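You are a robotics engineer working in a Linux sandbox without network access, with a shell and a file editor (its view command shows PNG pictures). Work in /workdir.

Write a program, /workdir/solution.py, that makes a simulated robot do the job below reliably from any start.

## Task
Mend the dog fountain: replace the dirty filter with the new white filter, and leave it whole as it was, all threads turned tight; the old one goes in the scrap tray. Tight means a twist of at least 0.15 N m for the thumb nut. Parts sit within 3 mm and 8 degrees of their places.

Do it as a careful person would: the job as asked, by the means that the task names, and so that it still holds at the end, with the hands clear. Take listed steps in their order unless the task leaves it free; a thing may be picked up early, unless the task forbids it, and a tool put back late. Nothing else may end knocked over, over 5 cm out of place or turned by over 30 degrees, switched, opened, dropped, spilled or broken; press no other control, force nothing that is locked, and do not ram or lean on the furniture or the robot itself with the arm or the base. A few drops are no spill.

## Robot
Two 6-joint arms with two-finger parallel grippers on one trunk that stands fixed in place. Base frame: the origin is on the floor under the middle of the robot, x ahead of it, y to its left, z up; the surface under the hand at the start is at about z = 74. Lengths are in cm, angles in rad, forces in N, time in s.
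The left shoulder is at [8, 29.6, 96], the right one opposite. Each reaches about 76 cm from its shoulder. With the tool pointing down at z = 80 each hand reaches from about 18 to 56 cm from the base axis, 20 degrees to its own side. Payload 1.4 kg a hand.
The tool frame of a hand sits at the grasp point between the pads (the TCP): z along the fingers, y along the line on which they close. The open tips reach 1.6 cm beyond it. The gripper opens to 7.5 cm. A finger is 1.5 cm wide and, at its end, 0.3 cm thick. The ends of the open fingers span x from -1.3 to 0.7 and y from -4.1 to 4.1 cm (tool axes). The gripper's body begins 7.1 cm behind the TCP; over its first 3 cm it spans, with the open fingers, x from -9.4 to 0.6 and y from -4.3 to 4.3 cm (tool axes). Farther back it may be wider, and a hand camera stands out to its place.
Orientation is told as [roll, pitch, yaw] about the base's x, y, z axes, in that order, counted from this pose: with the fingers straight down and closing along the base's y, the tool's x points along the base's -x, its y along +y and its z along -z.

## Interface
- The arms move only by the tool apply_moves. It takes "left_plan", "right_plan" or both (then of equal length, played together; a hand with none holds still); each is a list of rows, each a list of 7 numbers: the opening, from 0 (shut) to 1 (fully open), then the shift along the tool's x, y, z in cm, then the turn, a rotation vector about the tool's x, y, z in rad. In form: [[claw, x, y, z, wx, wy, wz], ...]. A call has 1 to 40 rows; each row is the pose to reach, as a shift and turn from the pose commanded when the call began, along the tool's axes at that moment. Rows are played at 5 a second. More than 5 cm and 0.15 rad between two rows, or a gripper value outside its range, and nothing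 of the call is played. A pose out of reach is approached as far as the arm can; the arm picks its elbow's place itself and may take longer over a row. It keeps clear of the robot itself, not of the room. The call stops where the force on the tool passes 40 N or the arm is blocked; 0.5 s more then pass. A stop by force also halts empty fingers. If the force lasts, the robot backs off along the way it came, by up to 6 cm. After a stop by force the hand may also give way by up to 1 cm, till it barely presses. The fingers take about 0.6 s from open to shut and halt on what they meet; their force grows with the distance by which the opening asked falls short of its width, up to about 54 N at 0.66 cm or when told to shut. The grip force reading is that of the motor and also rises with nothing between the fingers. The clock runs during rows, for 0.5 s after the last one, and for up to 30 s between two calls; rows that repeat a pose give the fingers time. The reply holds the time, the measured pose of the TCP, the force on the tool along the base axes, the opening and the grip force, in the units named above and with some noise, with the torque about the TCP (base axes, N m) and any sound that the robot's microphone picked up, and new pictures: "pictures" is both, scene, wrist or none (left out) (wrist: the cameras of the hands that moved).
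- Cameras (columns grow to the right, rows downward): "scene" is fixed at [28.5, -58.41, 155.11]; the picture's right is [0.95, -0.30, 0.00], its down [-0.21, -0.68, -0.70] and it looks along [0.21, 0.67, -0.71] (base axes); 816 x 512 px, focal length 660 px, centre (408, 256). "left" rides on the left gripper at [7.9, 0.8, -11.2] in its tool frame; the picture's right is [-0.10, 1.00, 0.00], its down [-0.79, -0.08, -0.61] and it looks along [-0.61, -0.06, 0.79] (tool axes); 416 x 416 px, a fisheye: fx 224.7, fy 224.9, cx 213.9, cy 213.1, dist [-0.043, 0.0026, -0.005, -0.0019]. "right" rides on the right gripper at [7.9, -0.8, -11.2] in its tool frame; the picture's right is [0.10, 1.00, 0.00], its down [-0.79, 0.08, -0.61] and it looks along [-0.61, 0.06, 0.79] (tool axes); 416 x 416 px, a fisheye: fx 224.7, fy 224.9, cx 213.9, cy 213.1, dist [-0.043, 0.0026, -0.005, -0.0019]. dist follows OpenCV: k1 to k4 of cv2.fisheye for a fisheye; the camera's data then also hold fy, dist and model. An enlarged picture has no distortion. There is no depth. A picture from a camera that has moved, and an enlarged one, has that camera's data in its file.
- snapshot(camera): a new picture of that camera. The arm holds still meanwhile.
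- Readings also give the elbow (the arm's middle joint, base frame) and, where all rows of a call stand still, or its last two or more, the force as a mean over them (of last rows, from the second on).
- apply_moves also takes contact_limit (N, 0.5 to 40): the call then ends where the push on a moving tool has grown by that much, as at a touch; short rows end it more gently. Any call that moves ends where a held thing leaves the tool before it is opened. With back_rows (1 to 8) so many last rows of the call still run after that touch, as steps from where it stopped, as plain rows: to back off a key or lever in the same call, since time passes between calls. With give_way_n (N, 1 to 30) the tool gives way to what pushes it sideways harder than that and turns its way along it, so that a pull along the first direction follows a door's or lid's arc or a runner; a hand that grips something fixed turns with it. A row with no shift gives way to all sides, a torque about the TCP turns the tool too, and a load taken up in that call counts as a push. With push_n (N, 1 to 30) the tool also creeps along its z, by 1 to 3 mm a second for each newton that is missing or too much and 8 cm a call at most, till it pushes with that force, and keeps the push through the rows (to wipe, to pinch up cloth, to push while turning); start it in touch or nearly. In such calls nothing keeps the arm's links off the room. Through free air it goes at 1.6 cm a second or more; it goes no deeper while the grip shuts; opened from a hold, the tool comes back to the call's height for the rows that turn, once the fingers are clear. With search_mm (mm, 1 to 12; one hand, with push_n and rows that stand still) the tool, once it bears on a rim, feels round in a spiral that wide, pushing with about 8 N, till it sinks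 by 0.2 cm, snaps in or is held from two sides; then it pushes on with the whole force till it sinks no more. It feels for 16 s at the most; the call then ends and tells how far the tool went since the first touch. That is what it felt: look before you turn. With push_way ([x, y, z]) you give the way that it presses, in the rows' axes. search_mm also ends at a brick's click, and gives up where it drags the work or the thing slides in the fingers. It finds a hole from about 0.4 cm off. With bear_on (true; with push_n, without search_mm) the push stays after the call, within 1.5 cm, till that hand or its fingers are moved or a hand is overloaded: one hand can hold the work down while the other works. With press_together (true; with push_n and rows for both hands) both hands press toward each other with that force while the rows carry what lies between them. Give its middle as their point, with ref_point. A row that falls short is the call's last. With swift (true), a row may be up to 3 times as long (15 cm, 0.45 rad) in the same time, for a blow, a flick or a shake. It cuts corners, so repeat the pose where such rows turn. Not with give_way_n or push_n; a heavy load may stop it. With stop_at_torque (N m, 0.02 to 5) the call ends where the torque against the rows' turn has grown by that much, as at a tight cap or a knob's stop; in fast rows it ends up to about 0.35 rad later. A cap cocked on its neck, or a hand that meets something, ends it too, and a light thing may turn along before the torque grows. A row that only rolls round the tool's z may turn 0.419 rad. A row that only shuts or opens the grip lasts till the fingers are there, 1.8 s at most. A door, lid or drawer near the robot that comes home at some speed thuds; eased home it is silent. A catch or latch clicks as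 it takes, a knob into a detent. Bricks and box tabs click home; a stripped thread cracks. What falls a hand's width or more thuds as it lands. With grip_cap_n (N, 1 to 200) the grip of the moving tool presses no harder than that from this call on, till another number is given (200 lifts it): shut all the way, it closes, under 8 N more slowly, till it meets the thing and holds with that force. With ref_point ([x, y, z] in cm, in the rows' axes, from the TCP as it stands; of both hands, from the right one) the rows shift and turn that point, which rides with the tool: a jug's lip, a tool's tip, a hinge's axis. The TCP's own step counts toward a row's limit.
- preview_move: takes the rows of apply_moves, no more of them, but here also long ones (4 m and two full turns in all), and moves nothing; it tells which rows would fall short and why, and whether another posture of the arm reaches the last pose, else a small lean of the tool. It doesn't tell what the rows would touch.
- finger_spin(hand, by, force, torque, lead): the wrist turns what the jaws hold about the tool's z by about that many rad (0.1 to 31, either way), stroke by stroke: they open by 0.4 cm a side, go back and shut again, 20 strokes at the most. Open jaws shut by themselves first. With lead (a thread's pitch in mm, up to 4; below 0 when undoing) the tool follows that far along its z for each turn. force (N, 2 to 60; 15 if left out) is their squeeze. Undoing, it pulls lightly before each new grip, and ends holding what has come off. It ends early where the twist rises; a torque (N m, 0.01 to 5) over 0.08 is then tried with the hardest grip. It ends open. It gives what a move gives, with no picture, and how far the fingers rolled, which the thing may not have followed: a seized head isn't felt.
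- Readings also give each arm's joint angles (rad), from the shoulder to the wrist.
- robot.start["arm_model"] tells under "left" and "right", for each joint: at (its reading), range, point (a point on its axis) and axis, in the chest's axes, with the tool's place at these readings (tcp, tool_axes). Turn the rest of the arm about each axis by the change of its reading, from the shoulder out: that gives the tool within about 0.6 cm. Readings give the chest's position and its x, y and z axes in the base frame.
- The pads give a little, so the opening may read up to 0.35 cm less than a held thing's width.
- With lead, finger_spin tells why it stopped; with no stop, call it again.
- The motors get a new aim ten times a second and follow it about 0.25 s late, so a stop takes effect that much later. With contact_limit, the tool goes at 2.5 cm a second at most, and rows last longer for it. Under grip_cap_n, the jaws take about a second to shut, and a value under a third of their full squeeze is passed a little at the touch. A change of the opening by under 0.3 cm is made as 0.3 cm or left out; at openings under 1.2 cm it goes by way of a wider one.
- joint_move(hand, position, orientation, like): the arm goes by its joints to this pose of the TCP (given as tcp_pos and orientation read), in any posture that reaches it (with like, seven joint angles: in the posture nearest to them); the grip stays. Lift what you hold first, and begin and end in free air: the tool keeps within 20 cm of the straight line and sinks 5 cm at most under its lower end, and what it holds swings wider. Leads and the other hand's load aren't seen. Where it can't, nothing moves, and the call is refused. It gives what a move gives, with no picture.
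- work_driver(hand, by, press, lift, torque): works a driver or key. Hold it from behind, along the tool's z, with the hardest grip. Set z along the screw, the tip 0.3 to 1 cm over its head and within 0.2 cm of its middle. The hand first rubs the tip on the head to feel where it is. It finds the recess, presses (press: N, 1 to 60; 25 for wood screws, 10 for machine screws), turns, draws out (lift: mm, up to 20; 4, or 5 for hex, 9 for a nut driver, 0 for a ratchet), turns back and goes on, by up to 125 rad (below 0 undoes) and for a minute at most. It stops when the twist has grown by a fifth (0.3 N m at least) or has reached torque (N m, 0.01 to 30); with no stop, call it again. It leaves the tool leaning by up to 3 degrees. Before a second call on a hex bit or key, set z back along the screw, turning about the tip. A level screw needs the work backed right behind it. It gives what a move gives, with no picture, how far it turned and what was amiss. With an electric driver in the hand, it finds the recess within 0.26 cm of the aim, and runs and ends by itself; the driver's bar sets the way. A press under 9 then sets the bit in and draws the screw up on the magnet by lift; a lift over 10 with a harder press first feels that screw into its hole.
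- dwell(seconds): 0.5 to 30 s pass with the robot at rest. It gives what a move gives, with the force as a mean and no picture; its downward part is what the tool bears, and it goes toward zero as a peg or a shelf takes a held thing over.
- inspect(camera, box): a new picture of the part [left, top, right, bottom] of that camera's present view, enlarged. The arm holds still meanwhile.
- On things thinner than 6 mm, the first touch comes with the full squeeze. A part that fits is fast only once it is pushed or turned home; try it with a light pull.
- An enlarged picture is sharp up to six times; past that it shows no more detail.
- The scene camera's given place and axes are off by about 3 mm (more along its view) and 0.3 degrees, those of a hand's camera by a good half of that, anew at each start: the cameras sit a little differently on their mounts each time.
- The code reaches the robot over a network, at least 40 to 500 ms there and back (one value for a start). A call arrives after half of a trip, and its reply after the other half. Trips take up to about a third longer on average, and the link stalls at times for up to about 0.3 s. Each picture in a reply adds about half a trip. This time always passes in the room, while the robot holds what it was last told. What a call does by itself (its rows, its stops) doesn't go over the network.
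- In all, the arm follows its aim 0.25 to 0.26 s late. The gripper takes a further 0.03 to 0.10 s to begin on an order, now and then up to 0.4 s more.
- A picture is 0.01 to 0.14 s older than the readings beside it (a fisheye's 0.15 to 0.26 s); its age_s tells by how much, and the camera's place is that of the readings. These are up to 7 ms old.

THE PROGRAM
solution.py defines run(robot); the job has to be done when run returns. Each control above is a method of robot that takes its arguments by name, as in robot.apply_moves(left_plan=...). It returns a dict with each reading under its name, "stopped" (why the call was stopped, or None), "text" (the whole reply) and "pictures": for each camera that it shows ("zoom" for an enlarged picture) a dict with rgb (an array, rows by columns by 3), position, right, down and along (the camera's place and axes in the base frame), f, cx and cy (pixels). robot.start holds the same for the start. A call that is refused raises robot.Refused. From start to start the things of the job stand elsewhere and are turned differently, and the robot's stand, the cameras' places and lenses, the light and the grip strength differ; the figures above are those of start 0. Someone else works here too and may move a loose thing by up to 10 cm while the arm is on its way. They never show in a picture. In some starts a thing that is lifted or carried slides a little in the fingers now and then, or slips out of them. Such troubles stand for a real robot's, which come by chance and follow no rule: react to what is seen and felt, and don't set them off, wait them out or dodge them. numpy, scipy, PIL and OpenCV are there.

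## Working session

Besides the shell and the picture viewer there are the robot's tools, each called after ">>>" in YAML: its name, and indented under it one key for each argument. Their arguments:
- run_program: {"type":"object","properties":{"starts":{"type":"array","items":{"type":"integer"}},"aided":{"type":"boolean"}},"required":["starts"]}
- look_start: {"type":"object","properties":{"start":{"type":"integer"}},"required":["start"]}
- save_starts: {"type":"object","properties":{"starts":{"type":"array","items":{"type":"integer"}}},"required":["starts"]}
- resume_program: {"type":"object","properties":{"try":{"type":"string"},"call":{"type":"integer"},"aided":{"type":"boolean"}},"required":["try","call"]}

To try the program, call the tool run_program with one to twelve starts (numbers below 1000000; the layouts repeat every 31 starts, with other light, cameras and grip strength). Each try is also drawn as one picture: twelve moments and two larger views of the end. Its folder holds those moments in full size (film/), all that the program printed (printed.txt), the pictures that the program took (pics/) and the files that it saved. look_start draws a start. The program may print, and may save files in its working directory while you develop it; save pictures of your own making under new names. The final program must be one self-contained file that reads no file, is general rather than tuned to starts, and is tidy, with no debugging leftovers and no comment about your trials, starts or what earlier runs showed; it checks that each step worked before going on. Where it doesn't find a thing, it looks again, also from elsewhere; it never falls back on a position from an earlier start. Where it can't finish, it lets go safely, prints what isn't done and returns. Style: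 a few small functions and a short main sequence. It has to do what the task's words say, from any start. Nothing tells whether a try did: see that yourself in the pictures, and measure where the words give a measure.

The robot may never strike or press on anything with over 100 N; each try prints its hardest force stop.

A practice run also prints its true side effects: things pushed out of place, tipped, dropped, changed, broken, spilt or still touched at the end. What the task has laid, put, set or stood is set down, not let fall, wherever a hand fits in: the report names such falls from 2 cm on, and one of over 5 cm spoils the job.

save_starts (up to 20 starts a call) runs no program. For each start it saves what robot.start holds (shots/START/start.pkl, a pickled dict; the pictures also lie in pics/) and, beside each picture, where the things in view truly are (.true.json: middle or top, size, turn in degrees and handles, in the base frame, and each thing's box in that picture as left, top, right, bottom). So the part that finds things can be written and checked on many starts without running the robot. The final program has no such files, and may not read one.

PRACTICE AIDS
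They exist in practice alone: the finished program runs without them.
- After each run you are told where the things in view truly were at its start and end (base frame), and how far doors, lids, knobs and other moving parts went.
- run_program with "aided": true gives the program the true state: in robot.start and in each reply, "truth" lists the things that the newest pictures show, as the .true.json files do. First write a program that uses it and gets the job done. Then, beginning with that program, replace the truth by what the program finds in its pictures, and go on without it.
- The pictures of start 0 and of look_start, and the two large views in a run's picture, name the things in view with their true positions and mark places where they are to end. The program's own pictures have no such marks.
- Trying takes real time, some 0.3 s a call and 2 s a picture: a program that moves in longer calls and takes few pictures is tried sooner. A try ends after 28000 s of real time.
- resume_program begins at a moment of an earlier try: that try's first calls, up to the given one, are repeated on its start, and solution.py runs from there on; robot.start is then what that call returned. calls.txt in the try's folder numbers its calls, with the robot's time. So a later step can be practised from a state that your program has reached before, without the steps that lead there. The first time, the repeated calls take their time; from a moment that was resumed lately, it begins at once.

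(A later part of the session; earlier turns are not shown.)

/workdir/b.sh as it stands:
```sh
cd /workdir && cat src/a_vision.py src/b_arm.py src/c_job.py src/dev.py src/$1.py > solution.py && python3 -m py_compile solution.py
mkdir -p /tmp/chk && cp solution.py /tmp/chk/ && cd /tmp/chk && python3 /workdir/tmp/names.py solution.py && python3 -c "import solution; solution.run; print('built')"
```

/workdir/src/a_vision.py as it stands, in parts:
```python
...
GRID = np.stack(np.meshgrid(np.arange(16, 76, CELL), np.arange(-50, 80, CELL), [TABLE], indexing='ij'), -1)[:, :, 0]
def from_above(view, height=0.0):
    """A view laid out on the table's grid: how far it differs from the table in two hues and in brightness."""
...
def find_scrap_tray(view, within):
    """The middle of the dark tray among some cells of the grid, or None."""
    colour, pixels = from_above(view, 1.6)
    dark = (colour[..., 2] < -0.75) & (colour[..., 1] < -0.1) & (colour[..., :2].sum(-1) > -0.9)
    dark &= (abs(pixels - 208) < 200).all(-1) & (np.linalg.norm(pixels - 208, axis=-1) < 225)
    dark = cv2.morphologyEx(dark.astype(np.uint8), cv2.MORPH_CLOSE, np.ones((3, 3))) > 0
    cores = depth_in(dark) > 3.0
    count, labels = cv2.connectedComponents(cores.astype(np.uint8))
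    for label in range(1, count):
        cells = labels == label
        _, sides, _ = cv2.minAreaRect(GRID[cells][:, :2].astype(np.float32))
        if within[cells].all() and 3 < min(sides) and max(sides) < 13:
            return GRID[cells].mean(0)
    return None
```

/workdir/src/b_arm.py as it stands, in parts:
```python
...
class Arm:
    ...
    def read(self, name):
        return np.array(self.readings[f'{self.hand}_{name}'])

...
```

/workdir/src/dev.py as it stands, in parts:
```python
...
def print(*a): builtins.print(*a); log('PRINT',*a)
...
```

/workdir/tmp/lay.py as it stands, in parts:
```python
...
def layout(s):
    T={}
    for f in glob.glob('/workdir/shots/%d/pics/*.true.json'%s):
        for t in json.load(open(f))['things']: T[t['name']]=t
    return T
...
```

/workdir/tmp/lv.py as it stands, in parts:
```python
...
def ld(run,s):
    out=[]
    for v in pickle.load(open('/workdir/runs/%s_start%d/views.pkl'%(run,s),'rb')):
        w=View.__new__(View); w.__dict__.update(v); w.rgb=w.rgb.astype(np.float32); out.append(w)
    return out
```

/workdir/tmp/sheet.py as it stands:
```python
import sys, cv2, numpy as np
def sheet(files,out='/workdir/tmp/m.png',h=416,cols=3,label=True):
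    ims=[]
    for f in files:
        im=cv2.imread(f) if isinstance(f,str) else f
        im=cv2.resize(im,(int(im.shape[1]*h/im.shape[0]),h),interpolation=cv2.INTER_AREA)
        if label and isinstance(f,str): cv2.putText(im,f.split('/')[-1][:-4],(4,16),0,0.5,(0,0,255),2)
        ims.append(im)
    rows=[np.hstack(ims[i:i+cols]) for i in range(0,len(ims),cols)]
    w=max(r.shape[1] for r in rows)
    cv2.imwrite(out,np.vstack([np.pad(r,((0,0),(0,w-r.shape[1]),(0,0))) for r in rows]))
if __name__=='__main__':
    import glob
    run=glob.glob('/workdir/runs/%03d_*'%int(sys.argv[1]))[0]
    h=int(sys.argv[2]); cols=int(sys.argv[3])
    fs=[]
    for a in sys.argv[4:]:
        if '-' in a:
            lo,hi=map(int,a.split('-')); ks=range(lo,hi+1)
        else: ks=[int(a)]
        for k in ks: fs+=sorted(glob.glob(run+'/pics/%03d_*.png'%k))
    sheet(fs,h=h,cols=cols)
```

```bash
cd /workdir && cat src/b_arm.py
```

```text
FINGERS_DOWN = np.diag([-1.0, 1.0, -1.0])
PINCH = np.array([0.0, 0.0, 0.9])
TIP_MARKS = np.array([[0.55, -3.85, 1.55], [0.55, 3.85, 1.55]])
FULL_OPENING = 7.5
LEAN = np.radians(25)
CARRY = TABLE + 17.5


class Arm:
    """One arm, whose readings are corrected by what its camera has seen.

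    Its place is the point between the fingertips where a part is pinched.
    """

    def __init__(self, robot, hand, readings):
        self.robot, self.hand, self.readings = robot, hand, readings
        self.base = np.array(robot.start['arm_model'][hand]['point'][0][:2])
        self.claw, self.skew, self.rise = 1.0, np.zeros(3), 0.0
        self.sent = self.read('tcp_pos'), self.read_axes
        self.picture = robot.start['pictures'][hand]
        self.mount = (np.array(self.picture['position']) - self.read('tcp_pos')) @ self.read_axes
        self.camera_axes = View(self.picture).axes @ self.read_axes

    def read(self, name):
        return np.array(self.readings[f'{self.hand}_{name}'])

    def call(self, control, **arguments):
        reply = getattr(self.robot, control)(**arguments)
        self.readings.update(reply)
        return reply

    def bearing(self, point):
        return np.arctan2(point[1] - self.base[1], point[0] - self.base[0])

    def distance(self, point):
        return np.linalg.norm(point[..., :2] - self.base, axis=-1)

    def outward(self, point):
        return unit((point - np.r_[self.base, 0.0]) * [1, 1, 0])

    def reach(self, lean):
        """How far from its base the hand gets at the carrying height."""
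        return 43.3 + 27 * (lean + self.skew[1])

    def lean_for(self, point, least=LEAN):
        return least + max(0.0, (self.distance(point) - self.reach(least)) / 27)

    def facing(self, point, lean=LEAN, swing=0.0):
        """Tool axes that lean outward, from the arm's base toward a point."""
        return Rotation.from_euler('xyz', [0, -lean, self.bearing(point) + swing]).as_matrix() @ FINGERS_DOWN

    def correction(self, point):
        """The turn from the hand's read axes to its true ones; it is fixed in the arm's plane."""
        return turn(turn(self.bearing(point) * UP) @ self.skew)

    def true_pose(self, tcp, axes):
        axes = self.correction(tcp) @ axes
        return tcp + self.rise * UP + axes @ PINCH, axes

    @property
    def read_axes(self):
        return Rotation.from_euler('xyz', self.read('orientation')).as_matrix() @ FINGERS_DOWN

    @property
    def place(self):
        return self.true_pose(self.read('tcp_pos'), self.read_axes)[0]

    @property
    def axes(self):
        return self.true_pose(self.read('tcp_pos'), self.read_axes)[1]

    @property
    def aim(self):
        """The place and the axes last asked for; friction keeps the hand a little off them."""
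        return self.true_pose(*self.sent)

    @property
    def push(self):
        return self.read('ft_force')[2]

    def view_of(self, picture):
        axes = View(picture).axes @ self.correction(self.read('tcp_pos')).T
        return View(picture, self.place + self.axes @ (self.mount - PINCH), axes)

    def look(self, point=None, radius=4.0):
        """The hand camera's whole view, or the part of it about a point, enlarged."""
        self.call('dwell', seconds=0.5)
        if point is None:
            return self.view_of(self.call('snapshot', camera=self.hand)['pictures'][self.hand])
        whole = self.view_of(self.picture)
        whole.axes = self.camera_axes @ self.axes.T
        half = np.clip(radius * whole.focal[0] / np.linalg.norm(point - whole.position), 35, 130)
        middle = np.clip(whole.project(point), half, whole.rgb.shape[0] - half)
        box = [int(v) for v in np.r_[middle - half, middle + half]]
        return self.view_of(self.call('inspect', camera=self.hand, box=box)['pictures']['zoom'])

    def calibrate_mount(self, views):
        """Places the camera on the hand by where it sees the open fingertips."""
        view = View(self.picture, self.mount, self.camera_axes)
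        reds = [np.ascontiguousarray(v.rgb[..., 0]) for v in [view, *views]]
        tips = []
        for guess in view.project(TIP_MARKS):
            seen = [tip for tip in (fingertip(red, guess) for red in reds) if tip is not None]
            if not seen:
                return False
            tips.append(np.median(seen, axis=0))
        across = [np.eye(3) - np.outer(ray, ray) for ray in view.rays(np.array(tips))]
        self.mount = np.linalg.solve(sum(across), sum(a @ mark for a, mark in zip(across, TIP_MARKS)))
        return True

    def calibrate_lean(self, tub):
        """Takes up the errors of the readings, so that the tub, as seen, stands upright on the table."""
        fix = np.cross(tub.axis, UP)
        offset = tub.foot - self.place
        self.skew = self.skew + turn(-self.bearing(self.place) * UP) @ fix
        foot = self.place + turn(fix) @ offset
        self.rise += TABLE - foot[2]
        return np.r_[foot[:2], TABLE]

    def play(self, steps, **options):
        """Plays (claw, place, axes) steps."""
        (tcp, axes), rows = self.sent, []
        for claw, place, true_axes in steps:
            target = place - true_axes @ PINCH - self.rise * UP
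            target_axes = self.correction(target).T @ true_axes
            rotvec = Rotation.from_matrix(axes.T @ target_axes).as_rotvec()
            rows.append([float(v) for v in (claw, *(target - tcp) @ axes, *rotvec)])
        reply = self.call('apply_moves', **{f'{self.hand}_plan': rows}, **options)
        self.claw = claw
        self.sent = (self.read('tcp_pos'), self.read_axes) if reply['stopped'] else (target, target_axes)
        if 'passed its limit' in reply['text']:
            raise Trouble(f'the {self.hand} hand ran into something')
        return reply

    def glide(self, place, axes=None, pace=2.5):
        """One straight move that starts and ends gently."""
        start, first = self.aim
        rotvec = Rotation.from_matrix((first if axes is None else axes) @ first.T).as_rotvec()
        rows = 1.5 * max(np.linalg.norm(place - start) / pace, np.linalg.norm(rotvec) / 0.13)
        shares = np.linspace(0, 1, int(min(rows, 38)) + 2)[1:]
        shares = [*(shares ** 2 * (3 - 2 * shares)), 1.0]
        return self.play([(self.claw, start + s * (place - start), turn(s * rotvec) @ first) for s in shares])

    def corrected(self, place):
        """The aim that brings the hand to a place near by, against the joints' friction."""
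        return place + np.clip(self.aim[0] - place + 0.5 * (place - self.place), -0.7, 0.7)

    def move(self, place, axes=None, within=1.0):
        self.glide(place, axes)
        for _ in range(6):
            if np.linalg.norm(place - self.place) < within:
                break
            self.glide(self.corrected(place))

    def lift(self):
        if self.aim[0][2] < CARRY - 0.5:
            self.glide(np.r_[self.aim[0][:2], CARRY], pace=1.5)

    def travel(self, place, axes, within=1.0):
        """Goes to a place by way of the carrying height."""
        self.lift()
        if place[2] < CARRY - 1:
            self.glide(np.r_[place[:2], CARRY], axes)
        self.move(place, axes, within)

    def lower(self, place, force=7.0, step=0.3):
        """Sinks straight to a place; tells whether something bore against the hand on the way."""
        for _ in range(60):
            height = self.place[2]
            if height < place[2] + 0.08:
                return False
            self.glide(np.r_[self.corrected(place)[:2], self.aim[0][2] - min(step, height - place[2])])
            if self.push > force:
                return True
        return True

    def set_claw(self, opening):
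        return self.play([(min(1.0, opening / FULL_OPENING), *self.aim)] * 2)

    def roll(self, angle, step=0.4, **options):
        """Turns the hand about its own axis; a positive angle is clockwise from above."""
        place, axes = self.aim
        angles = np.linspace(0, angle, int(abs(angle) / step) + 2)[1:]
        return self.play([(self.claw, place, axes @ turn(a * UP)) for a in [*angles, angle]], **options)
```

```bash
cd /workdir && cat src/c_job.py && cat src/dev.py && cat src/t5.py && cat src/t6.py
```

```text
def find(view, part, guess, span, tilt=1e-3):
    """The pose of a part that stands within span of a guess, or None."""
    if part is TRAY:
        return fit_holes(view, Pose(search(view, part, guess, span, 0.5)[0] if span > 2 else guess, UP))
    foot, _ = search(view, part, guess, span, max(0.1, span / 30))
    pose, quality = fit_rings(view, part, Pose(foot, UP), tilt=tilt, rise=0.3 if part is TUB else 0.003)
    return pose if quality > 0.35 else None


def see_fountain(arm, guess, covered):
    """Where the tub stands, seen by its rim or by the tray that covers it."""
    for span in (2, 12):
        view = arm.look()
        pose = find(view, TRAY, guess + TRAY.seat * UP, span) if covered else find(view, TUB, guess, span, 0.05)
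        if pose:
            return arm.calibrate_lean(Pose(pose.foot - covered * TRAY.seat * pose.axis, pose.axis))
    raise Trouble('the fountain is not to be seen')


def see_part(arm, part, guess, span=1.5):
    view = arm.look() if part is TRAY else arm.look(guess + part.height / 2 * UP, part.radius + span + 0.5)
    return find(view, part, guess, span)


def holds(arm, part):
    return abs(arm.read('grip_width') - part.width) < 0.5


def grip(arm, part, foot, axes):
    """Takes a part from above and notes how it sits in the hand."""
    arm.set_claw(part.width + 1.6)
    arm.move(foot + (part.height + 1.6) * UP, axes, 0.25)
    arm.look(); arm.look(foot + part.height / 2 * UP, part.radius + 1)
    if part is NUT and foot[2] < TABLE + 3:
        arm.lower(foot + 0.3 * UP, step=0.2)
        arm.move(np.r_[foot[:2], arm.place[2] + 0.2], within=0.15)
    else:
        arm.lower(foot + part.grip_height * UP, step=0.5)
    arm.set_claw(0)
    if not holds(arm, part):
        raise Trouble(f'the {part.name} was not caught')
    arm.held = Pose((foot - arm.place) @ arm.axes, UP @ arm.axes)


def held_pose(arm):
    return Pose(arm.place + arm.axes @ arm.held.foot, arm.axes @ arm.held.axis)


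def pick(arm, part, guess, lean=LEAN):
    """Picks a part up from the table."""
    arm.lift()
    arm.set_claw(part.width + 1.6)
    axes = arm.facing(guess, lean)
    arm.travel(guess + 12 * UP, axes)
    pose = find(arm.look(), part, guess, 3)
    if pose:
        arm.move(pose.foot + (part.height + 3) * UP, axes, 0.5)
        pose = see_part(arm, part, pose.foot)
    if not pose:
        raise Trouble(f'the {part.name} is not to be seen')
    log('PICK', part.name, pose.foot)
    grip(arm, part, np.r_[pose.foot[:2], TABLE], axes)
    arm.look(arm.place)
    arm.lift()


def touch_force(part):
    return 4.0 if part is TRAY else 6.5


def release(arm, part):
    arm.glide(arm.aim[0] + 0.2 * UP)
    arm.set_claw(part.width + 1.6)


def put(arm, part, foot, lean=LEAN):
    """Sets the held part down."""
    place = foot + (arm.place - held_pose(arm).foot)[2] * UP
    arm.travel(place + 1.3 * UP, arm.facing(foot, lean))
    if not holds(arm, part):
        raise Trouble(f'the {part.name} slipped from the hand')
    if not arm.lower(place - 1.5 * UP, touch_force(part)):
        raise Trouble(f'the {part.name} did not come down on anything')
    release(arm, part)
    arm.lift()


def take_off(bench, part):
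    """Lifts a loose part off the riser."""
    arm = bench.left
    arm.set_claw(part.width + 1.6)
    arm.travel(np.r_[bench.tub[:2], CARRY], arm.facing(bench.tub))
    bench.tub = see_fountain(arm, bench.tub, part in (SPOUT, TRAY))
    grip(arm, part, bench.tub + (part.seat + (1.2 if part is NUT else 0)) * UP, arm.facing(bench.tub))
    arm.glide(np.r_[arm.aim[0][:2], CARRY], pace=0.8)
    if not holds(arm, part):
        raise Trouble(f'the {part.name} slipped from the hand')


def put_on(bench, part):
    """Threads the held part over the riser and lowers it as far as it goes."""
    arm = bench.left
    axes = arm.facing(bench.tub)
    arm.travel(np.r_[bench.tub[:2], CARRY - 0.5], axes, 0.4)
    if part is not TRAY:
        bench.tub = see_fountain(arm, bench.tub, part is SPOUT)
    held = held_pose(arm)
    see_held(arm, part)
    offset = bench.tub + arm.place - held.foot
    ahead = arm.outward(bench.tub)
    for nudge in (0, -0.35, 0.35, -0.7, 0.7):
        arm.move(offset + nudge * ahead + (TUB.height + 0.7) * UP, axes, 0.15)
        arm.look(); arm.look(arm.place - UP, 4); log('OVER', nudge, tr('tub', 'nut', 'new', 'tray', 'spout'))
        if not arm.lower(offset + nudge * ahead + (TUB.height - 1.0) * UP, touch_force(part), 0.25):
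            break
    else:
        raise Trouble(f'the {part.name} does not go over the riser')
    offset = np.r_[arm.place[:2], offset[2]]
    if part is not SPOUT:
        arm.glide(np.r_[arm.aim[0][:2], offset[2] + part.seat + (2.4 if part is NUT else 1.8)], pace=0.6)
    arm.lower(offset + (part.seat - 1.0) * UP, 25 if part is SPOUT else touch_force(part), 0.25)
    log('SEAT', part.name, arm.place[2] - offset[2] - part.seat)


def see_held(arm, part):
    held = held_pose(arm)
    view = arm.look() if part is TRAY else arm.look(held.foot + part.height / 2 * UP, part.radius + 1.5)
    view.held = tuple(held)
    seen = fit_holes(view, held) if part is TRAY else fit_rings(view, part, held, tilt=0.1)
    log('HELD', part.name, held, seen)


def slide_fountain(bench, foot):
    """Slides the whole fountain over the table by its spout."""
    arm = bench.left
    arm.set_claw(SPOUT.width + 1.6)
    arm.travel(np.r_[bench.tub[:2], CARRY], arm.facing(bench.tub))
    bench.tub = see_fountain(arm, bench.tub, True)
    grip(arm, SPOUT, bench.tub + SPOUT.seat * UP, arm.facing(bench.tub))
    arm.glide(np.r_[foot[:2], arm.aim[0][2] + 0.15], pace=0.6)
    arm.set_claw(SPOUT.width + 1.6)
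    arm.lift()
    bench.tub = see_fountain(arm, foot, True)


def rest(arm):
    place = np.r_[arm.base + [24, 0.15 * -arm.base[1]], CARRY + 7]
    arm.travel(place, arm.facing(place), 3)


def hold_tray_down(bench):
    """Presses the right hand's shut fingers on the drinking tray."""
    arm, inward = bench.right, -bench.right.outward(bench.tub)
    axes = arm.facing(bench.tub, arm.lean_for(bench.tub + 7 * inward, np.radians(50))) @ turn(np.pi / 2 * UP)
    arm.travel(bench.tub + 17 * inward + 18 * UP, axes)
    views = [arm.look()]
    arm.move(bench.tub + 12 * inward + 15 * UP)
    arm.calibrate_mount([*views, arm.look()])
    spot = see_fountain(arm, bench.tub, True) + 5.5 * inward
    arm.set_claw(0)
    arm.move(spot + 10.5 * UP, axes, 0.4)
    if not arm.lower(spot + 7 * UP, 10, 0.5):
        raise Trouble('the right hand did not meet the tray')


def pull_spout(bench):
    arm = bench.left
    hold_tray_down(bench)
    bench.tub = see_fountain(arm, bench.tub, True)
    grip(arm, SPOUT, bench.tub + SPOUT.seat * UP, arm.facing(bench.tub))
    if not any('pop' in arm.glide(arm.aim[0] + 0.3 * UP)['text'] for _ in range(10)):
        raise Trouble('the spout does not come off')
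    arm.lift()
    bench.right.glide(bench.right.place + 6 * UP - 4 * bench.right.outward(bench.tub))
    rest(bench.right)


def straddle_nut(bench):
    """Brings the open left hand upright round the nut."""
    arm = bench.left
    arm.set_claw(NUT.width + 1.1)
    arm.travel(bench.tub + 11.5 * UP, arm.facing(bench.tub))
    for _ in range(2):
        arm.move(bench.tub + 10.3 * UP, arm.facing(bench.tub, 0.0), 0.3)
        bench.tub = see_fountain(arm, bench.tub, False)
    arm.move(bench.tub + 10 * UP, arm.facing(bench.tub, 0.0), 0.15)
    arm.lower(bench.tub + 6.6 * UP, step=0.25)
    log('TOUCH', arm.place)
    arm.move(np.r_[bench.tub[:2], arm.place[2] + 0.5], within=0.12)


def leave_nut(bench):
    arm = bench.left
    arm.move(bench.tub + 11 * UP)
    arm.move(bench.tub + 11.5 * UP, arm.facing(bench.tub))


STROKE, BEAR, WIDE = 3.5, 0.4, 6.5


def swing(arm, middle, angle, sink=0.0, step=0.4, **options):
    """Rolls the hand to an angle from its middle pose; a positive angle is clockwise from above."""
    place, axes = middle
    start = Rotation.from_matrix(axes.T @ arm.aim[1]).as_rotvec()[2]
    angles = np.linspace(start, angle, int(abs(angle - start) / step) + 2)
    return arm.play([(arm.claw, place - sink * UP, axes @ turn(a * UP)) for a in [*angles, angle]], **options)


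def stroke(arm, middle, angle, **options):
    """Takes a new grip of the nut and turns it by an angle, bearing down so that the tub stays."""
    arm.set_claw(WIDE)
    swing(arm, middle, -angle / 2)
    arm.set_claw(0)
    arm.glide(middle[0] - BEAR * UP)
    reply = swing(arm, middle, angle / 2, BEAR, **options)
    arm.look(arm.place); log(tr('tub', 'nut', 'old', 'new'))
    return reply


def unscrew_nut(bench):
    arm = bench.left
    straddle_nut(bench)
    middle = arm.aim
    for count in range(18):
        stroke(arm, middle, -STROKE)
        arm.glide(middle[0])
        if count >= 13:
            break
    arm.set_claw(WIDE)
    swing(arm, middle, 0.0)
    leave_nut(bench)


def tighten_nut(bench):
    arm = bench.left
    straddle_nut(bench)
    middle = arm.aim
    for count in range(22):
        if stroke(arm, middle, STROKE, step=0.2, stop_at_torque=0.12)['stopped']:
            break
        arm.glide(middle[0])
    arm.lower(arm.place - UP, 15)
    for k in range(8):
        arm.roll(0.04)
        arm.look(arm.place); log(tr('tub', 'nut', 'old', 'new'))
        if arm.read('torque')[2] > 0.5:
            break
    arm.glide(np.r_[arm.aim[0][:2], middle[0][2]])
    arm.set_claw(WIDE)
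    swing(arm, middle, 0.0)
    leave_nut(bench)

# ---------------- development harness ----------------
import builtins, pickle
np.set_printoptions(precision=2,suppress=True,linewidth=220)
_log=open('log.txt','w')
def log(*a): builtins.print(*a,file=_log,flush=True)
def print(*a): builtins.print(*a); log('PRINT',*a)
TRUTH={}
_n=[0]
_SHORT={'fountain tub':'tub','white filter':'new','dirty filter':'old','thumb nut':'nut','steel drinking tray':'tray','fountain spout':'spout'}
def tr(*names):
    return ' | '.join('%s %s z%.1f y%d t%d'%(n,TRUTH[n]['centre'][:2],TRUTH[n]['foot_top_z'][0],TRUTH[n]['yaw'],TRUTH[n]['tilt']) for n in names if n in TRUTH)
def note_truth(r):
    for t in r.get('truth') or []: TRUTH[_SHORT.get(t['name'],t['name'])]=t
_call=Arm.call
def _logged(self,control,**k):
    r=_call(self,control,**k); _n[0]+=1; note_truth(r)
    import sys
    f=sys._getframe(1); st=[]
    while f and f.f_code.co_name!='run' and len(st)<7: st.append(f.f_code.co_name); f=f.f_back
    st=[s for s in st[::-1] if s not in ('play','glide','<listcomp>','<lambda>')]
    if control not in ('snapshot','inspect','dwell'):
        extra=[l for l in r['text'].split('\n') if not l.startswith(('time','left_','right_','chest','stops so far','stopped in','left joints allow','right joints allow'))]
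        e=np.degrees(Rotation.from_matrix(self.axes@FINGERS_DOWN).as_euler('xyz')).round(1)
        log('  #%d t%.0f'%(_n[0],r['time']),self.hand[0],'/'.join(st[-3:]),self.place,e,'F',self.read('ft_force'),'Tz',self.read('torque')[2],'w',self.read('grip_width'),(r['stopped'] or '')[:150],extra or '')
        if 'reach' in r['text']: log('   JOINTS',self.read('joint angles'),[l for l in r['text'].split('\n') if 'allow' in l])
    return r
Arm.call=_logged
VIEWS=[]
_look=Arm.look
def _look2(self,*a,**k):
    v=_look(self,*a,**k); v.n=_n[0]; v.hand=(self.hand,self.place,self.axes); v.truth=dict(TRUTH); VIEWS.append(v); return v
Arm.look=_look2
def dump():
    pickle.dump([dict({k:x for k,x in v.__dict__.items() if k!='shades'},rgb=v.rgb.astype(np.uint8)) for v in VIEWS],open('views.pkl','wb'))
def overlay(view,part,pose,tag):
    im=cv2.resize(view.rgb.astype(np.uint8)[:,:,::-1],None,fx=2,fy=2,interpolation=cv2.INTER_CUBIC)
    for ring in part.rings:
        o=view.ring_points(ring,pose,60 if ring.radius>0.5 else 8)
        for u in view.project(pose.foot+ring.height*pose.axis+ring.radius*o): cv2.circle(im,(int((2*u[0]+0.5)*16),int((2*u[1]+0.5)*16)),16,(0,0,255),-1,cv2.LINE_AA,4)
    cv2.imwrite('o%03d_%s.jpg'%(getattr(view,'n',0),tag),im)
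def tz(n): t=TRUTH[n]; return np.array([*t['centre'][:2],t['foot_top_z'][0]])
class Bench: pass
def run(robot):
    try: go(robot)
    finally: dump()
def go(robot):
    note_truth(robot.start)
    rd=dict(robot.start); b=Bench(); L=b.left=Arm(robot,'left',rd); R=b.right=Arm(robot,'right',rd)
    c=tz('tub'); ax=L.facing(c); u=L.outward(c); new=tz('new'); scrap=np.array(TRUTH['scrap']['top'])
    L.move(c-8*u+23*UP,ax); views=[L.look()]
    L.move(c+18.5*UP,ax); L.calibrate_mount(views+[L.look()])
    home=b.tub=see_fountain(L,c,True)
    if L.distance(home)>L.reach(0)+2.5: slide_fountain(b,np.r_[L.base,TABLE]+(L.reach(0)+2)*u)
    c=b.tub; v=np.array([-u[1],u[0],0]); park={SPOUT.name:c-14*u+11*v,TRAY.name:c+24*v+4*u,NUT.name:c-16*u-1*v,OLD_FILTER.name:c-11*u-14*v}
    pull_spout(b); put(L,SPOUT,park[SPOUT.name])
    take_off(b,TRAY); put(L,TRAY,park[TRAY.name])
    unscrew_nut(b); take_off(b,NUT); see_held(L,NUT); put(L,NUT,park[NUT.name])
    take_off(b,OLD_FILTER); see_held(L,OLD_FILTER); put(L,OLD_FILTER,park[OLD_FILTER.name]); rest(L)
    lean=R.lean_for(scrap); pick(R,OLD_FILTER,park[OLD_FILTER.name],lean); put(R,OLD_FILTER,scrap,lean); R.look(); rest(R)
    pick(L,NEW_FILTER,new); put_on(b,NEW_FILTER); release(L,NEW_FILTER)
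    pick(L,NUT,park[NUT.name]); put_on(b,NUT); release(L,NUT); tighten_nut(b)
    L.lift(); b.tub=see_fountain(L,b.tub,False)
    pick(L,TRAY,park[TRAY.name]); put_on(b,TRAY); release(L,TRAY)
    pick(L,SPOUT,park[SPOUT.name]); put_on(b,SPOUT); release(L,SPOUT); L.lift()
    slide_fountain(b,home); rest(L)
def go(robot):
    note_truth(robot.start)
    rd=dict(robot.start); b=Bench(); L=b.left=Arm(robot,'left',rd); R=b.right=Arm(robot,'right',rd)
    p=np.array([26.,-36,100]); R.travel(p,R.facing(p),3)
    p=np.array([30.,25,105]); L.move(p,L.facing(p),3); views=[L.look()]
    c=tz('tub'); ax=L.facing(c)
    L.move(c+20*UP,ax); L.calibrate_mount(views+[L.look()])
    see_fountain(L,c,True); log('SKEW',np.degrees(L.skew),L.rise)
    for y in (52,26,0):
        p=np.array([29.,y,105]); L.move(p,L.facing(p,swing=-0.8*L.bearing(p)),3); L.look()
```

```bash
cd /workdir/tmp && cat lv.py && cat q.py && cat lg.sh && cat vs.py && cat lay.py
```

```text
import sys,pickle,glob,numpy as np,cv2
sys.path.insert(0,'/workdir/tmp'); sys.path.insert(0,'/workdir/src')
from sheet import sheet
from a_vision import *
np.set_printoptions(precision=2,suppress=True,linewidth=200)
def load(run):
    out={}
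    for v in pickle.load(open(glob.glob('/workdir/runs/%s*/views.pkl'%run)[0],'rb')):
        w=View.__new__(View); w.__dict__.update(v); w.rgb=w.rgb.astype(np.float32); out[w.n]=w
    return out
def draw(view,items,k=1):
    im=cv2.resize(view.rgb.astype(np.uint8)[:,:,::-1],None,fx=k,fy=k,interpolation=cv2.INTER_CUBIC).copy()
    for part,pose in items:
        for ring in part.rings:
            o=view.ring_points(ring,pose,60 if ring.radius>0.5 else 8)
            for u in view.project(pose.foot+ring.height*pose.axis+ring.radius*o): cv2.circle(im,(int((k*u[0]+(k-1)/2)*16),int((k*u[1]+(k-1)/2)*16)),16,(0,0,255),-1,cv2.LINE_AA,4)
    cv2.putText(im,str(getattr(view,'n','')),(4,16),0,0.5,(0,0,255),2)
    return im
def tz(v,n): t=v.truth[n]; return np.array([*t['centre'][:2],t['foot_top_z'][0]])
def rect(v,centre,half=3.0,px=400,rings=()):
    g=(np.arange(px)-px/2+0.5)*2*half/px
    X,Y=np.meshgrid(g,g)
    P=np.stack([centre[0]+Y,centre[1]+X,np.full_like(X,centre[2])],-1)
    uv=v.project(P).astype(np.float32)
    im=cv2.remap(v.rgb.astype(np.uint8)[:,:,::-1],uv[...,0],uv[...,1],cv2.INTER_CUBIC)
    for r in rings:
        for a in np.arange(0,6.28,0.2): cv2.circle(im,(int((px/2-0.5+r*np.cos(a)*px/2/half)*16),int((px/2-0.5+r*np.sin(a)*px/2/half)*16)),14,(0,0,255),-1,cv2.LINE_AA,4)
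    return im
def ld(run,s):
    out=[]
    for v in pickle.load(open('/workdir/runs/%s_start%d/views.pkl'%(run,s),'rb')):
        w=View.__new__(View); w.__dict__.update(v); w.rgb=w.rgb.astype(np.float32); out.append(w)
    return out
from lv import *
from lay import layout
import time
rows=[]
for s in (1,5,7,14,17,21,22,27,29):
    A=ld('023',s); V=A[-3:]; T=layout(s); t0=time.time()
    g=Ground(V)
    tub=np.array(T['fountain tub']['centre']); new=np.array(T['white filter']['centre']); sc=np.array(T['scrap']['top'])
    f,q=search(A[0],TRAY,GRID[28:100:2,::2].reshape(-1,3)+7*UP,1.5)
    out='%d tub %s %.2f |'%(s,(f-tub)[:2].round(1),q)
    for v in V:
        f,q=search(v,NEW_FILTER,GRID[g.edge>2],0.5)
        feet=GRID[(g.edge>2)&(np.linalg.norm(GRID[...,:2]-f[:2],axis=-1)>4)]
        f2,q2=search(v,NEW_FILTER,feet,0.5)
        out+=' %s %.2f/%.2f'%((f-new)[:2].round(1),q,q2)
    out+=' | scrap'
    for v in V:
        p=find_scrap_tray(v,g.edge>3); out+=' %s'%(None if p is None else (p-sc)[:2].round(1))
    print(out,'%.1fs'%(time.time()-t0))
    im=np.dstack([g.taken*255,np.clip(g.edge*15,0,120),np.clip(g.room(GRID)*8,0,255)*(g.edge>0)]).astype(np.uint8)
    rows.append(cv2.resize(im[::-1,::-1],None,fx=2,fy=2,interpolation=0))
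cv2.imwrite('m.png',np.vstack([np.hstack(rows[i:i+3]) for i in (0,3,6)]))
#!/bin/sh
# usage: lg.sh RUN FROMPATTERN [width] : compact log (first and last line of each run of like calls)
f=$(ls -d /workdir/runs/$1*/ | head -1)log.txt
sed -n "/$2/,\$p" $f | sed 's/go\///' | awk '{k=$3 $4; if($1 !~ /^#/){ if(l!="")print l; l=""; print; p=""; next} if(k!=p){ if(l!="")print l; print $0; l=""} else l=$0; p=k}' | cut -c1-${3:-150}
import sys,pickle,glob,cv2,numpy as np
sys.path.insert(0,'/workdir/tmp')
from sheet import sheet
def views(run): return pickle.load(open(glob.glob('/workdir/runs/%s*/views.pkl'%run)[0],'rb'))
if __name__=='__main__':
    V={v['n']:v for v in views(sys.argv[1])}; ims=[]
    for a in sys.argv[4:]:
        if a.isdigit():
            im=V[int(a)]['rgb'][:,:,::-1].copy(); cv2.putText(im,a,(4,16),0,0.5,(0,0,255),2); ims.append(im)
        else: ims+=sorted(glob.glob('/workdir/runs/%s*/%s'%(sys.argv[1],a)))
    sheet(ims,h=int(sys.argv[2]),cols=int(sys.argv[3]))
import json,glob,numpy as np,cv2
def layout(s):
    T={}
    for f in glob.glob('/workdir/shots/%d/pics/*.true.json'%s):
        for t in json.load(open(f))['things']: T[t['name']]=t
    return T
if __name__=='__main__':
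    tiles=[]
    for s in range(31):
        T=layout(s); k=2.0
        im=np.full((170,250,3),255,np.uint8)
        P=lambda p:(int((75-p[1])*k),int((95-p[0])*k))
        for b in ((6,30),(6,-30)): cv2.circle(im,P(b),int(54*k),(200,200,200),1)
        col={'fountain tub':(255,0,0),'white filter':(0,160,0),'china owl':(0,80,160),'china duck':(0,200,255)}
        for n,c in col.items():
            if n in T: cv2.circle(im,P(T[n]['centre']),int(T[n]['size'][0]/2*k),c,-1)
        for n in ('scrap tray','fountain leaflet'):
            if n in T:
                t=T[n]; a=np.radians(t['yaw']); R=np.array([[np.cos(a),-np.sin(a)],[np.sin(a),np.cos(a)]])
                pts=[P(np.array(t['centre'][:2])+R@(np.array(q)*t['size'][:2]/2)) for q in ((1,1),(1,-1),(-1,-1),(-1,1))]
                cv2.polylines(im,[np.array(pts)],True,(0,0,0),1)
        cv2.putText(im,str(s),(2,14),0,0.5,(0,0,255),1); cv2.rectangle(im,(0,0),(249,169),(0,0,0),1)
        tiles.append(im)
        c=np.array(T['fountain tub']['centre'][:2]); w=(c-[6,-30]); d=np.linalg.norm(w); w/=d
        o=np.array(T['china owl']['centre'][:2]) if 'china owl' in T else np.array([np.nan]*2)
        print(s,c,'dL %.0f dR %.0f'%(np.linalg.norm(c-[6,30]),d),'owl',o,'along %.0f side %.0f'%((c-o)@w,np.cross(np.r_[w,0],np.r_[o-c,0])[2]),'new',T.get('white filter',{}).get('centre'),'scrap',T.get('scrap',{}).get('top'),'card',T.get('fountain leaflet',{}).get('centre'))
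    tiles+=[np.full_like(tiles[0],255)]*5
    cv2.imwrite('/workdir/tmp/m.png',np.vstack([np.hstack(tiles[i:i+6]) for i in range(0,36,6)]))
```

```bash
cd /workdir/tmp && cat > q2.py <<'E'
from lv import *
from lay import layout
ims=[]
for s in (1,5,7,14,17,21,22,27,29):
    A=ld('023',s); V=A[-3:]; T=layout(s); sc=np.array(T['scrap']['top'])
    v=V[-1]
    colour,pix=from_above(v,1.6)
    m=np.linalg.norm(GRID[...,:2]-sc[:2],axis=-1)<3
    print(s,sc,np.median(colour[m],0),colour[m].std(0),pix[m].mean(0))
    ims.append(v.rgb[::-1,::-1,::-1].astype(np.uint8))
cv2.imwrite('m.png',np.vstack([np.hstack(ims[i:i+3]) for i in (0,3,6)]))
E
python3 q2.py
```

```text
1 [65.8 -8.5 74.4] [-0.23 -0.36 -0.71] [0.06 0.04 0.14] [217.63 176.29]
5 [55.  -4.7 74.4] [-0.25 -0.38 -0.7 ] [0.01 0.01 0.03] [221.65 147.3 ]
7 [ 53.2 -21.7  74.4] [-0.25 -0.38 -0.74] [0.01 0.01 0.12] [152.16 157.69]
14 [ 41.5 -13.8  74.4] [-0.25 -0.38 -0.69] [0.01 0.01 0.04] [160.72 115.57]
17 [ 49.9 -20.2  74.4] [-0.25 -0.37 -0.68] [0.01 0.01 0.04] [150.9 146.8]
21 [ 61.1 -20.4  74.4] [-0.26 -0.38 -0.77] [0.02 0.02 0.09] [172.21 174.26]
22 [43.3 -9.  74.4] [-0.25 -0.38 -0.72] [0.01 0.01 0.06] [186.62 115.94]
27 [ 62.6 -16.5  74.4] [-0.24 -0.38 -0.71] [0.02 0.01 0.03] [187.06 175.01]
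29 [ 40.6 -10.5  74.4] [-0.24 -0.38 -0.73] [0.01 0.01 0.2 ] [172.67 108.8 ]
```

View /workdir/tmp/m.png

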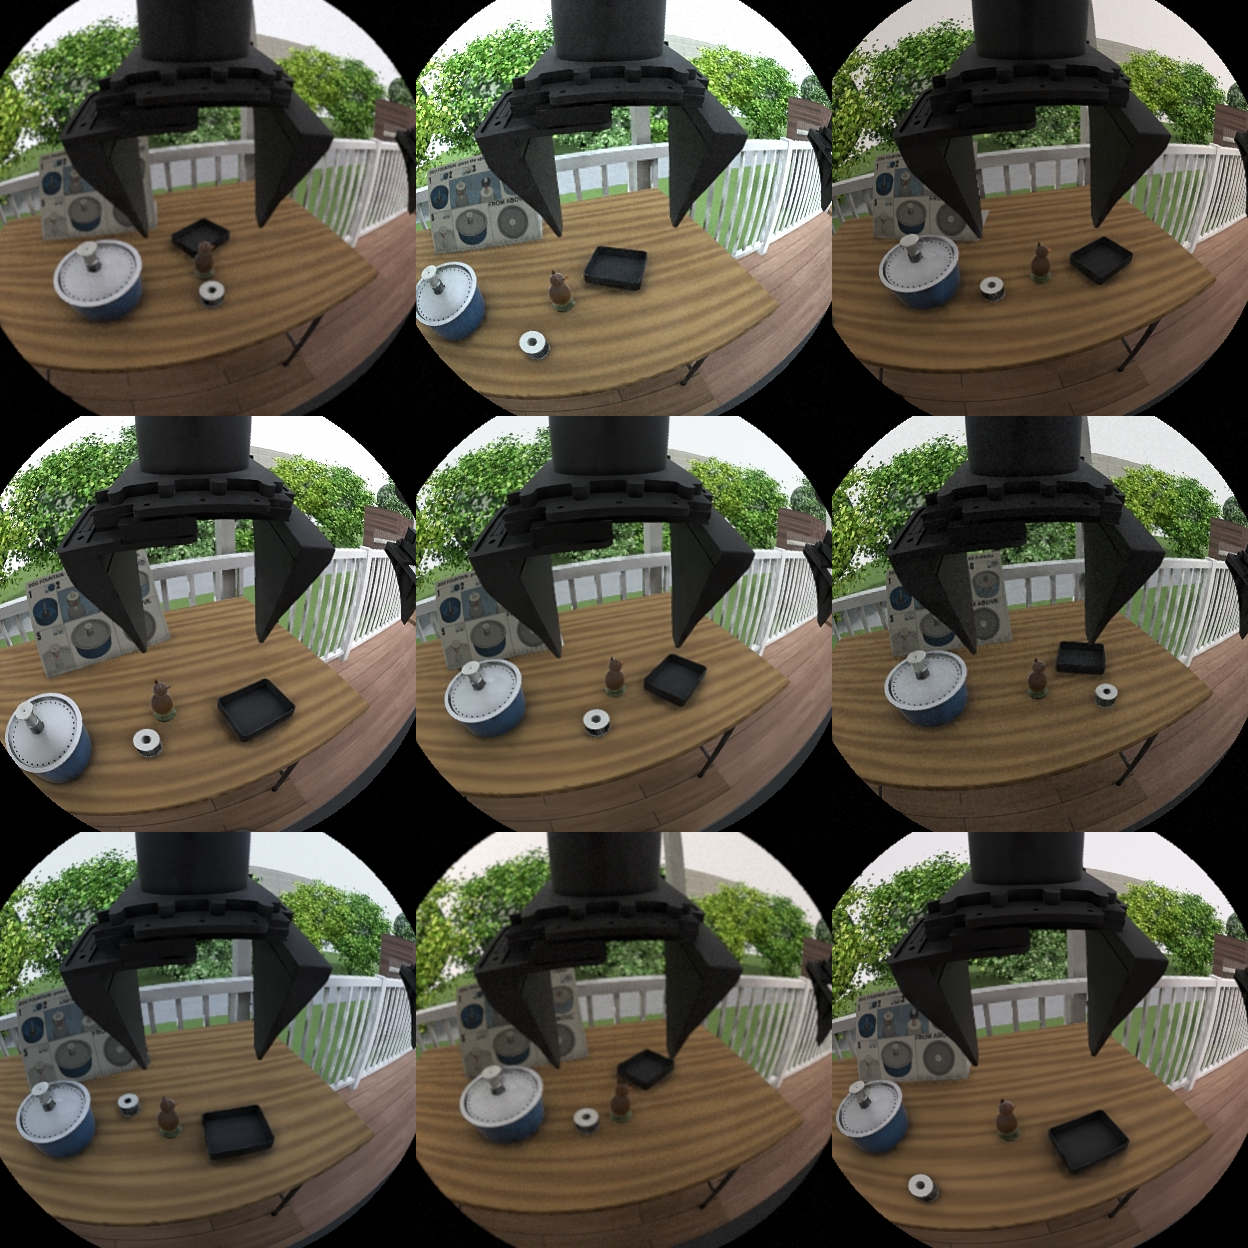

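```bash
cd /workdir && python3 - <<'E'
s=open('src/a_vision.py').read()
s=s.replace("dark = (colour[..., 2] < -0.75) & (colour[..., 1] < -0.1) & (colour[..., :2].sum(-1) > -0.9)",
"dark = (colour[..., 2] < -0.45) & (colour[..., 0] < -0.1) & (colour[..., 1] < -0.18) & (colour[..., :2].sum(-1) > -0.9)")
open('src/a_vision.py','w').write(s)
E
cd tmp && python3 q.py
```

```text
1 tub [-0.5 -0.8] 1.00 | [-1.   2.8] 0.76/0.53 [0.  0.3] 1.00/0.38 [ 0.5 -1.2] 1.00/0.36 | scrap [-2.3  3.3] [0.1 0.7] [ 2.2 -1.4] 1.5s
5 tub [3.2 0.1] 0.98 | [0.5 1.4] 1.00/0.38 [ 0.5 -0.6] 1.00/0.51 [-0.5 -1.6] 1.00/0.43 | scrap [0.3 0.5] [ 1.2 -1. ] [ 0.2 -1.5] 1.5s
7 tub [ 0.6 -1.9] 0.94 | [-2.2  1. ] 1.00/0.44 [-0.7 -1. ] 1.00/0.50 [ 0.3 -1.5] 1.00/0.33 | scrap None [-1.8 -0.8] [-0.8 -1.6] 1.3s
14 tub [ 1.1 -0.7] 1.00 | [1.6 1.8] 1.00/0.47 [1.1 0.3] 1.00/0.48 [ 0.1 -0.7] 1.00/0.41 | scrap None [2.8 0.1] [ 2.  -1.3] 1.5s
17 tub [-0.4 -0.4] 1.00 | [2.9 1.7] 1.00/0.41 [1.9 0.7] 1.00/0.48 [ 0.4 -0.3] 1.00/0.47 | scrap None [3.3 1.1] [ 2.6 -0.2] 1.3s
21 tub [ 1.9 -0.4] 1.00 | [-3.1 72.6] 0.47/0.42 [-1.1  0.1] 1.00/0.52 [-0.6 -1.4] 1.00/0.42 | scrap None [-1.  -1.2] [-0.4 -1.6] 1.4s
22 tub [ 2.7 -0.3] 0.95 | [-1.4  0.3] 0.77/0.45 [-0.4 -1.2] 1.00/0.41 [ 0.1 -2.2] 1.00/0.39 | scrap None [-0.6 -0.8] [-0.3 -1.7] 1.5s
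27 tub [-4.2  2.9] 0.80 | [-2.5 -1.6] 0.96/0.57 [-0.5 -0.1] 1.00/0.41 [ 2.5 -0.1] 1.00/0.56 | scrap None [-1.6 -0.9] [ 2.  -1.4] 1.5s
29 tub [ 4.5 -2. ] 0.70 | [-1.2  1.7] 1.00/0.40 [-0.2 -0.8] 1.00/0.44 [-0.2 -2.3] 1.00/0.38 | scrap None [-0.9 -1.4] [-1.3 -2.5] 1.4s
```

```bash
cd /workdir && f=$(ls -d runs/021*/)log.txt; python3 - "$f" <<'E'
import sys,re
prev=None;cur=[]
for l in open(sys.argv[1]):
    m=re.match(r'\s+#(\d+) t\d+ (\w) (\S+) \[(.*?)\] \[.*?\] F \[(.*?)\]',l)
    if not m: continue
    k=m.group(2)+' '+m.group(3)
    if k!=prev and cur: print(prev,' '.join(cur)); cur=[]
    prev=k
    if k.endswith('lower'): cur.append('%.2f:%.1f'%(float(m.group(4).split()[2]),float(m.group(5).split()[2])))
E
```

```text
l slide_fountain/grip/lower 88.99:2.3 88.40:0.6 87.89:2.3 87.62:2.5
r pull_spout/hold_tray_down/lower 84.20:2.0 83.44:2.0 83.01:1.5 82.93:4.8 82.92:7.0 82.86:9.3 82.82:8.9 82.74:12.2
l pull_spout/grip/lower 88.88:2.5 88.45:3.0 87.94:2.1 87.45:2.1
l go/put/lower 78.00:3.0 77.66:2.0 77.38:2.1 77.10:2.2 76.88:7.7
l take_off/grip/lower 85.80:2.2 85.26:1.9 84.84:1.7 84.22:1.8
l go/put/lower 78.16:-1.2 77.87:-0.7 77.62:-0.1 77.41:0.8 77.28:4.0 77.20:8.9
l unscrew_nut/straddle_nut/lower 83.98:1.5 83.67:2.3 83.45:2.4 83.14:2.3 82.82:1.2 82.61:-1.5 82.46:1.9 82.17:1.2 81.95:1.5 81.71:1.8 81.67:4.8 81.59:10.9
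l take_off/grip/lower 84.35:2.8 83.84:2.0 83.35:1.2 83.25:2.0
l go/put/lower 76.51:2.2 76.21:2.3 75.86:2.3 75.60:2.4 75.38:10.7
l take_off/grip/lower 81.83:2.3 81.31:2.3 80.84:2.0 80.33:2.7 79.94:1.1
l go/put/lower 77.40:1.6 77.14:1.6 76.85:1.4 76.53:2.9 76.41:7.4
r pick/grip/lower 78.14:1.7 77.76:2.6 77.25:2.4 76.78:2.4 76.20:1.7
r go/put/lower 77.74:2.4 77.36:1.2 77.05:2.6 76.81:1.7 76.50:1.8 76.32:4.5 76.23:10.1
l pick/grip/lower 78.12:0.9 77.77:1.9 77.27:3.4 76.74:2.6 76.35:2.0
l go/put_on/lower 89.44:0.0 89.25:2.4 89.01:1.2 88.74:1.5 88.54:1.0 88.24:2.2 88.12:2.3 87.86:1.1
l go/put_on/lower 81.78:3.3 81.59:1.5 81.34:1.7 81.05:1.5 80.79:2.8 80.55:2.2 80.29:2.0 80.10:2.9 79.84:2.7 79.61:3.3 79.56:7.5
l pick/grip/lower 76.90:2.1 76.70:1.7 76.48:3.3 76.26:2.5 76.06:3.1 75.84:2.2 75.64:2.3 75.45:3.0 75.29:2.4 75.16:10.8
l go/put_on/lower 88.54:2.2 88.33:3.0 88.07:1.9 87.81:1.9 87.53:1.2 87.31:1.7 87.05:1.7 86.92:2.6
l go/put_on/lower 84.41:1.8 84.06:1.3 83.84:0.4 83.64:2.0 83.37:0.9 83.16:3.2 83.07:9.6
l tighten_nut/straddle_nut/lower 83.75:-0.7 83.53:-0.1 83.33:0.4 83.10:0.3 82.90:1.6 82.56:1.8 82.35:1.7 82.04:1.9 81.86:2.7 81.66:1.8 81.49:2.7 81.45:6.7 81.38:10.8
l go/tighten_nut/lower 81.95:11.6 81.90:14.9 81.85:18.0
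l pick/grip/lower 78.58:2.0 77.99:2.3 77.57:1.8 77.08:2.3
```

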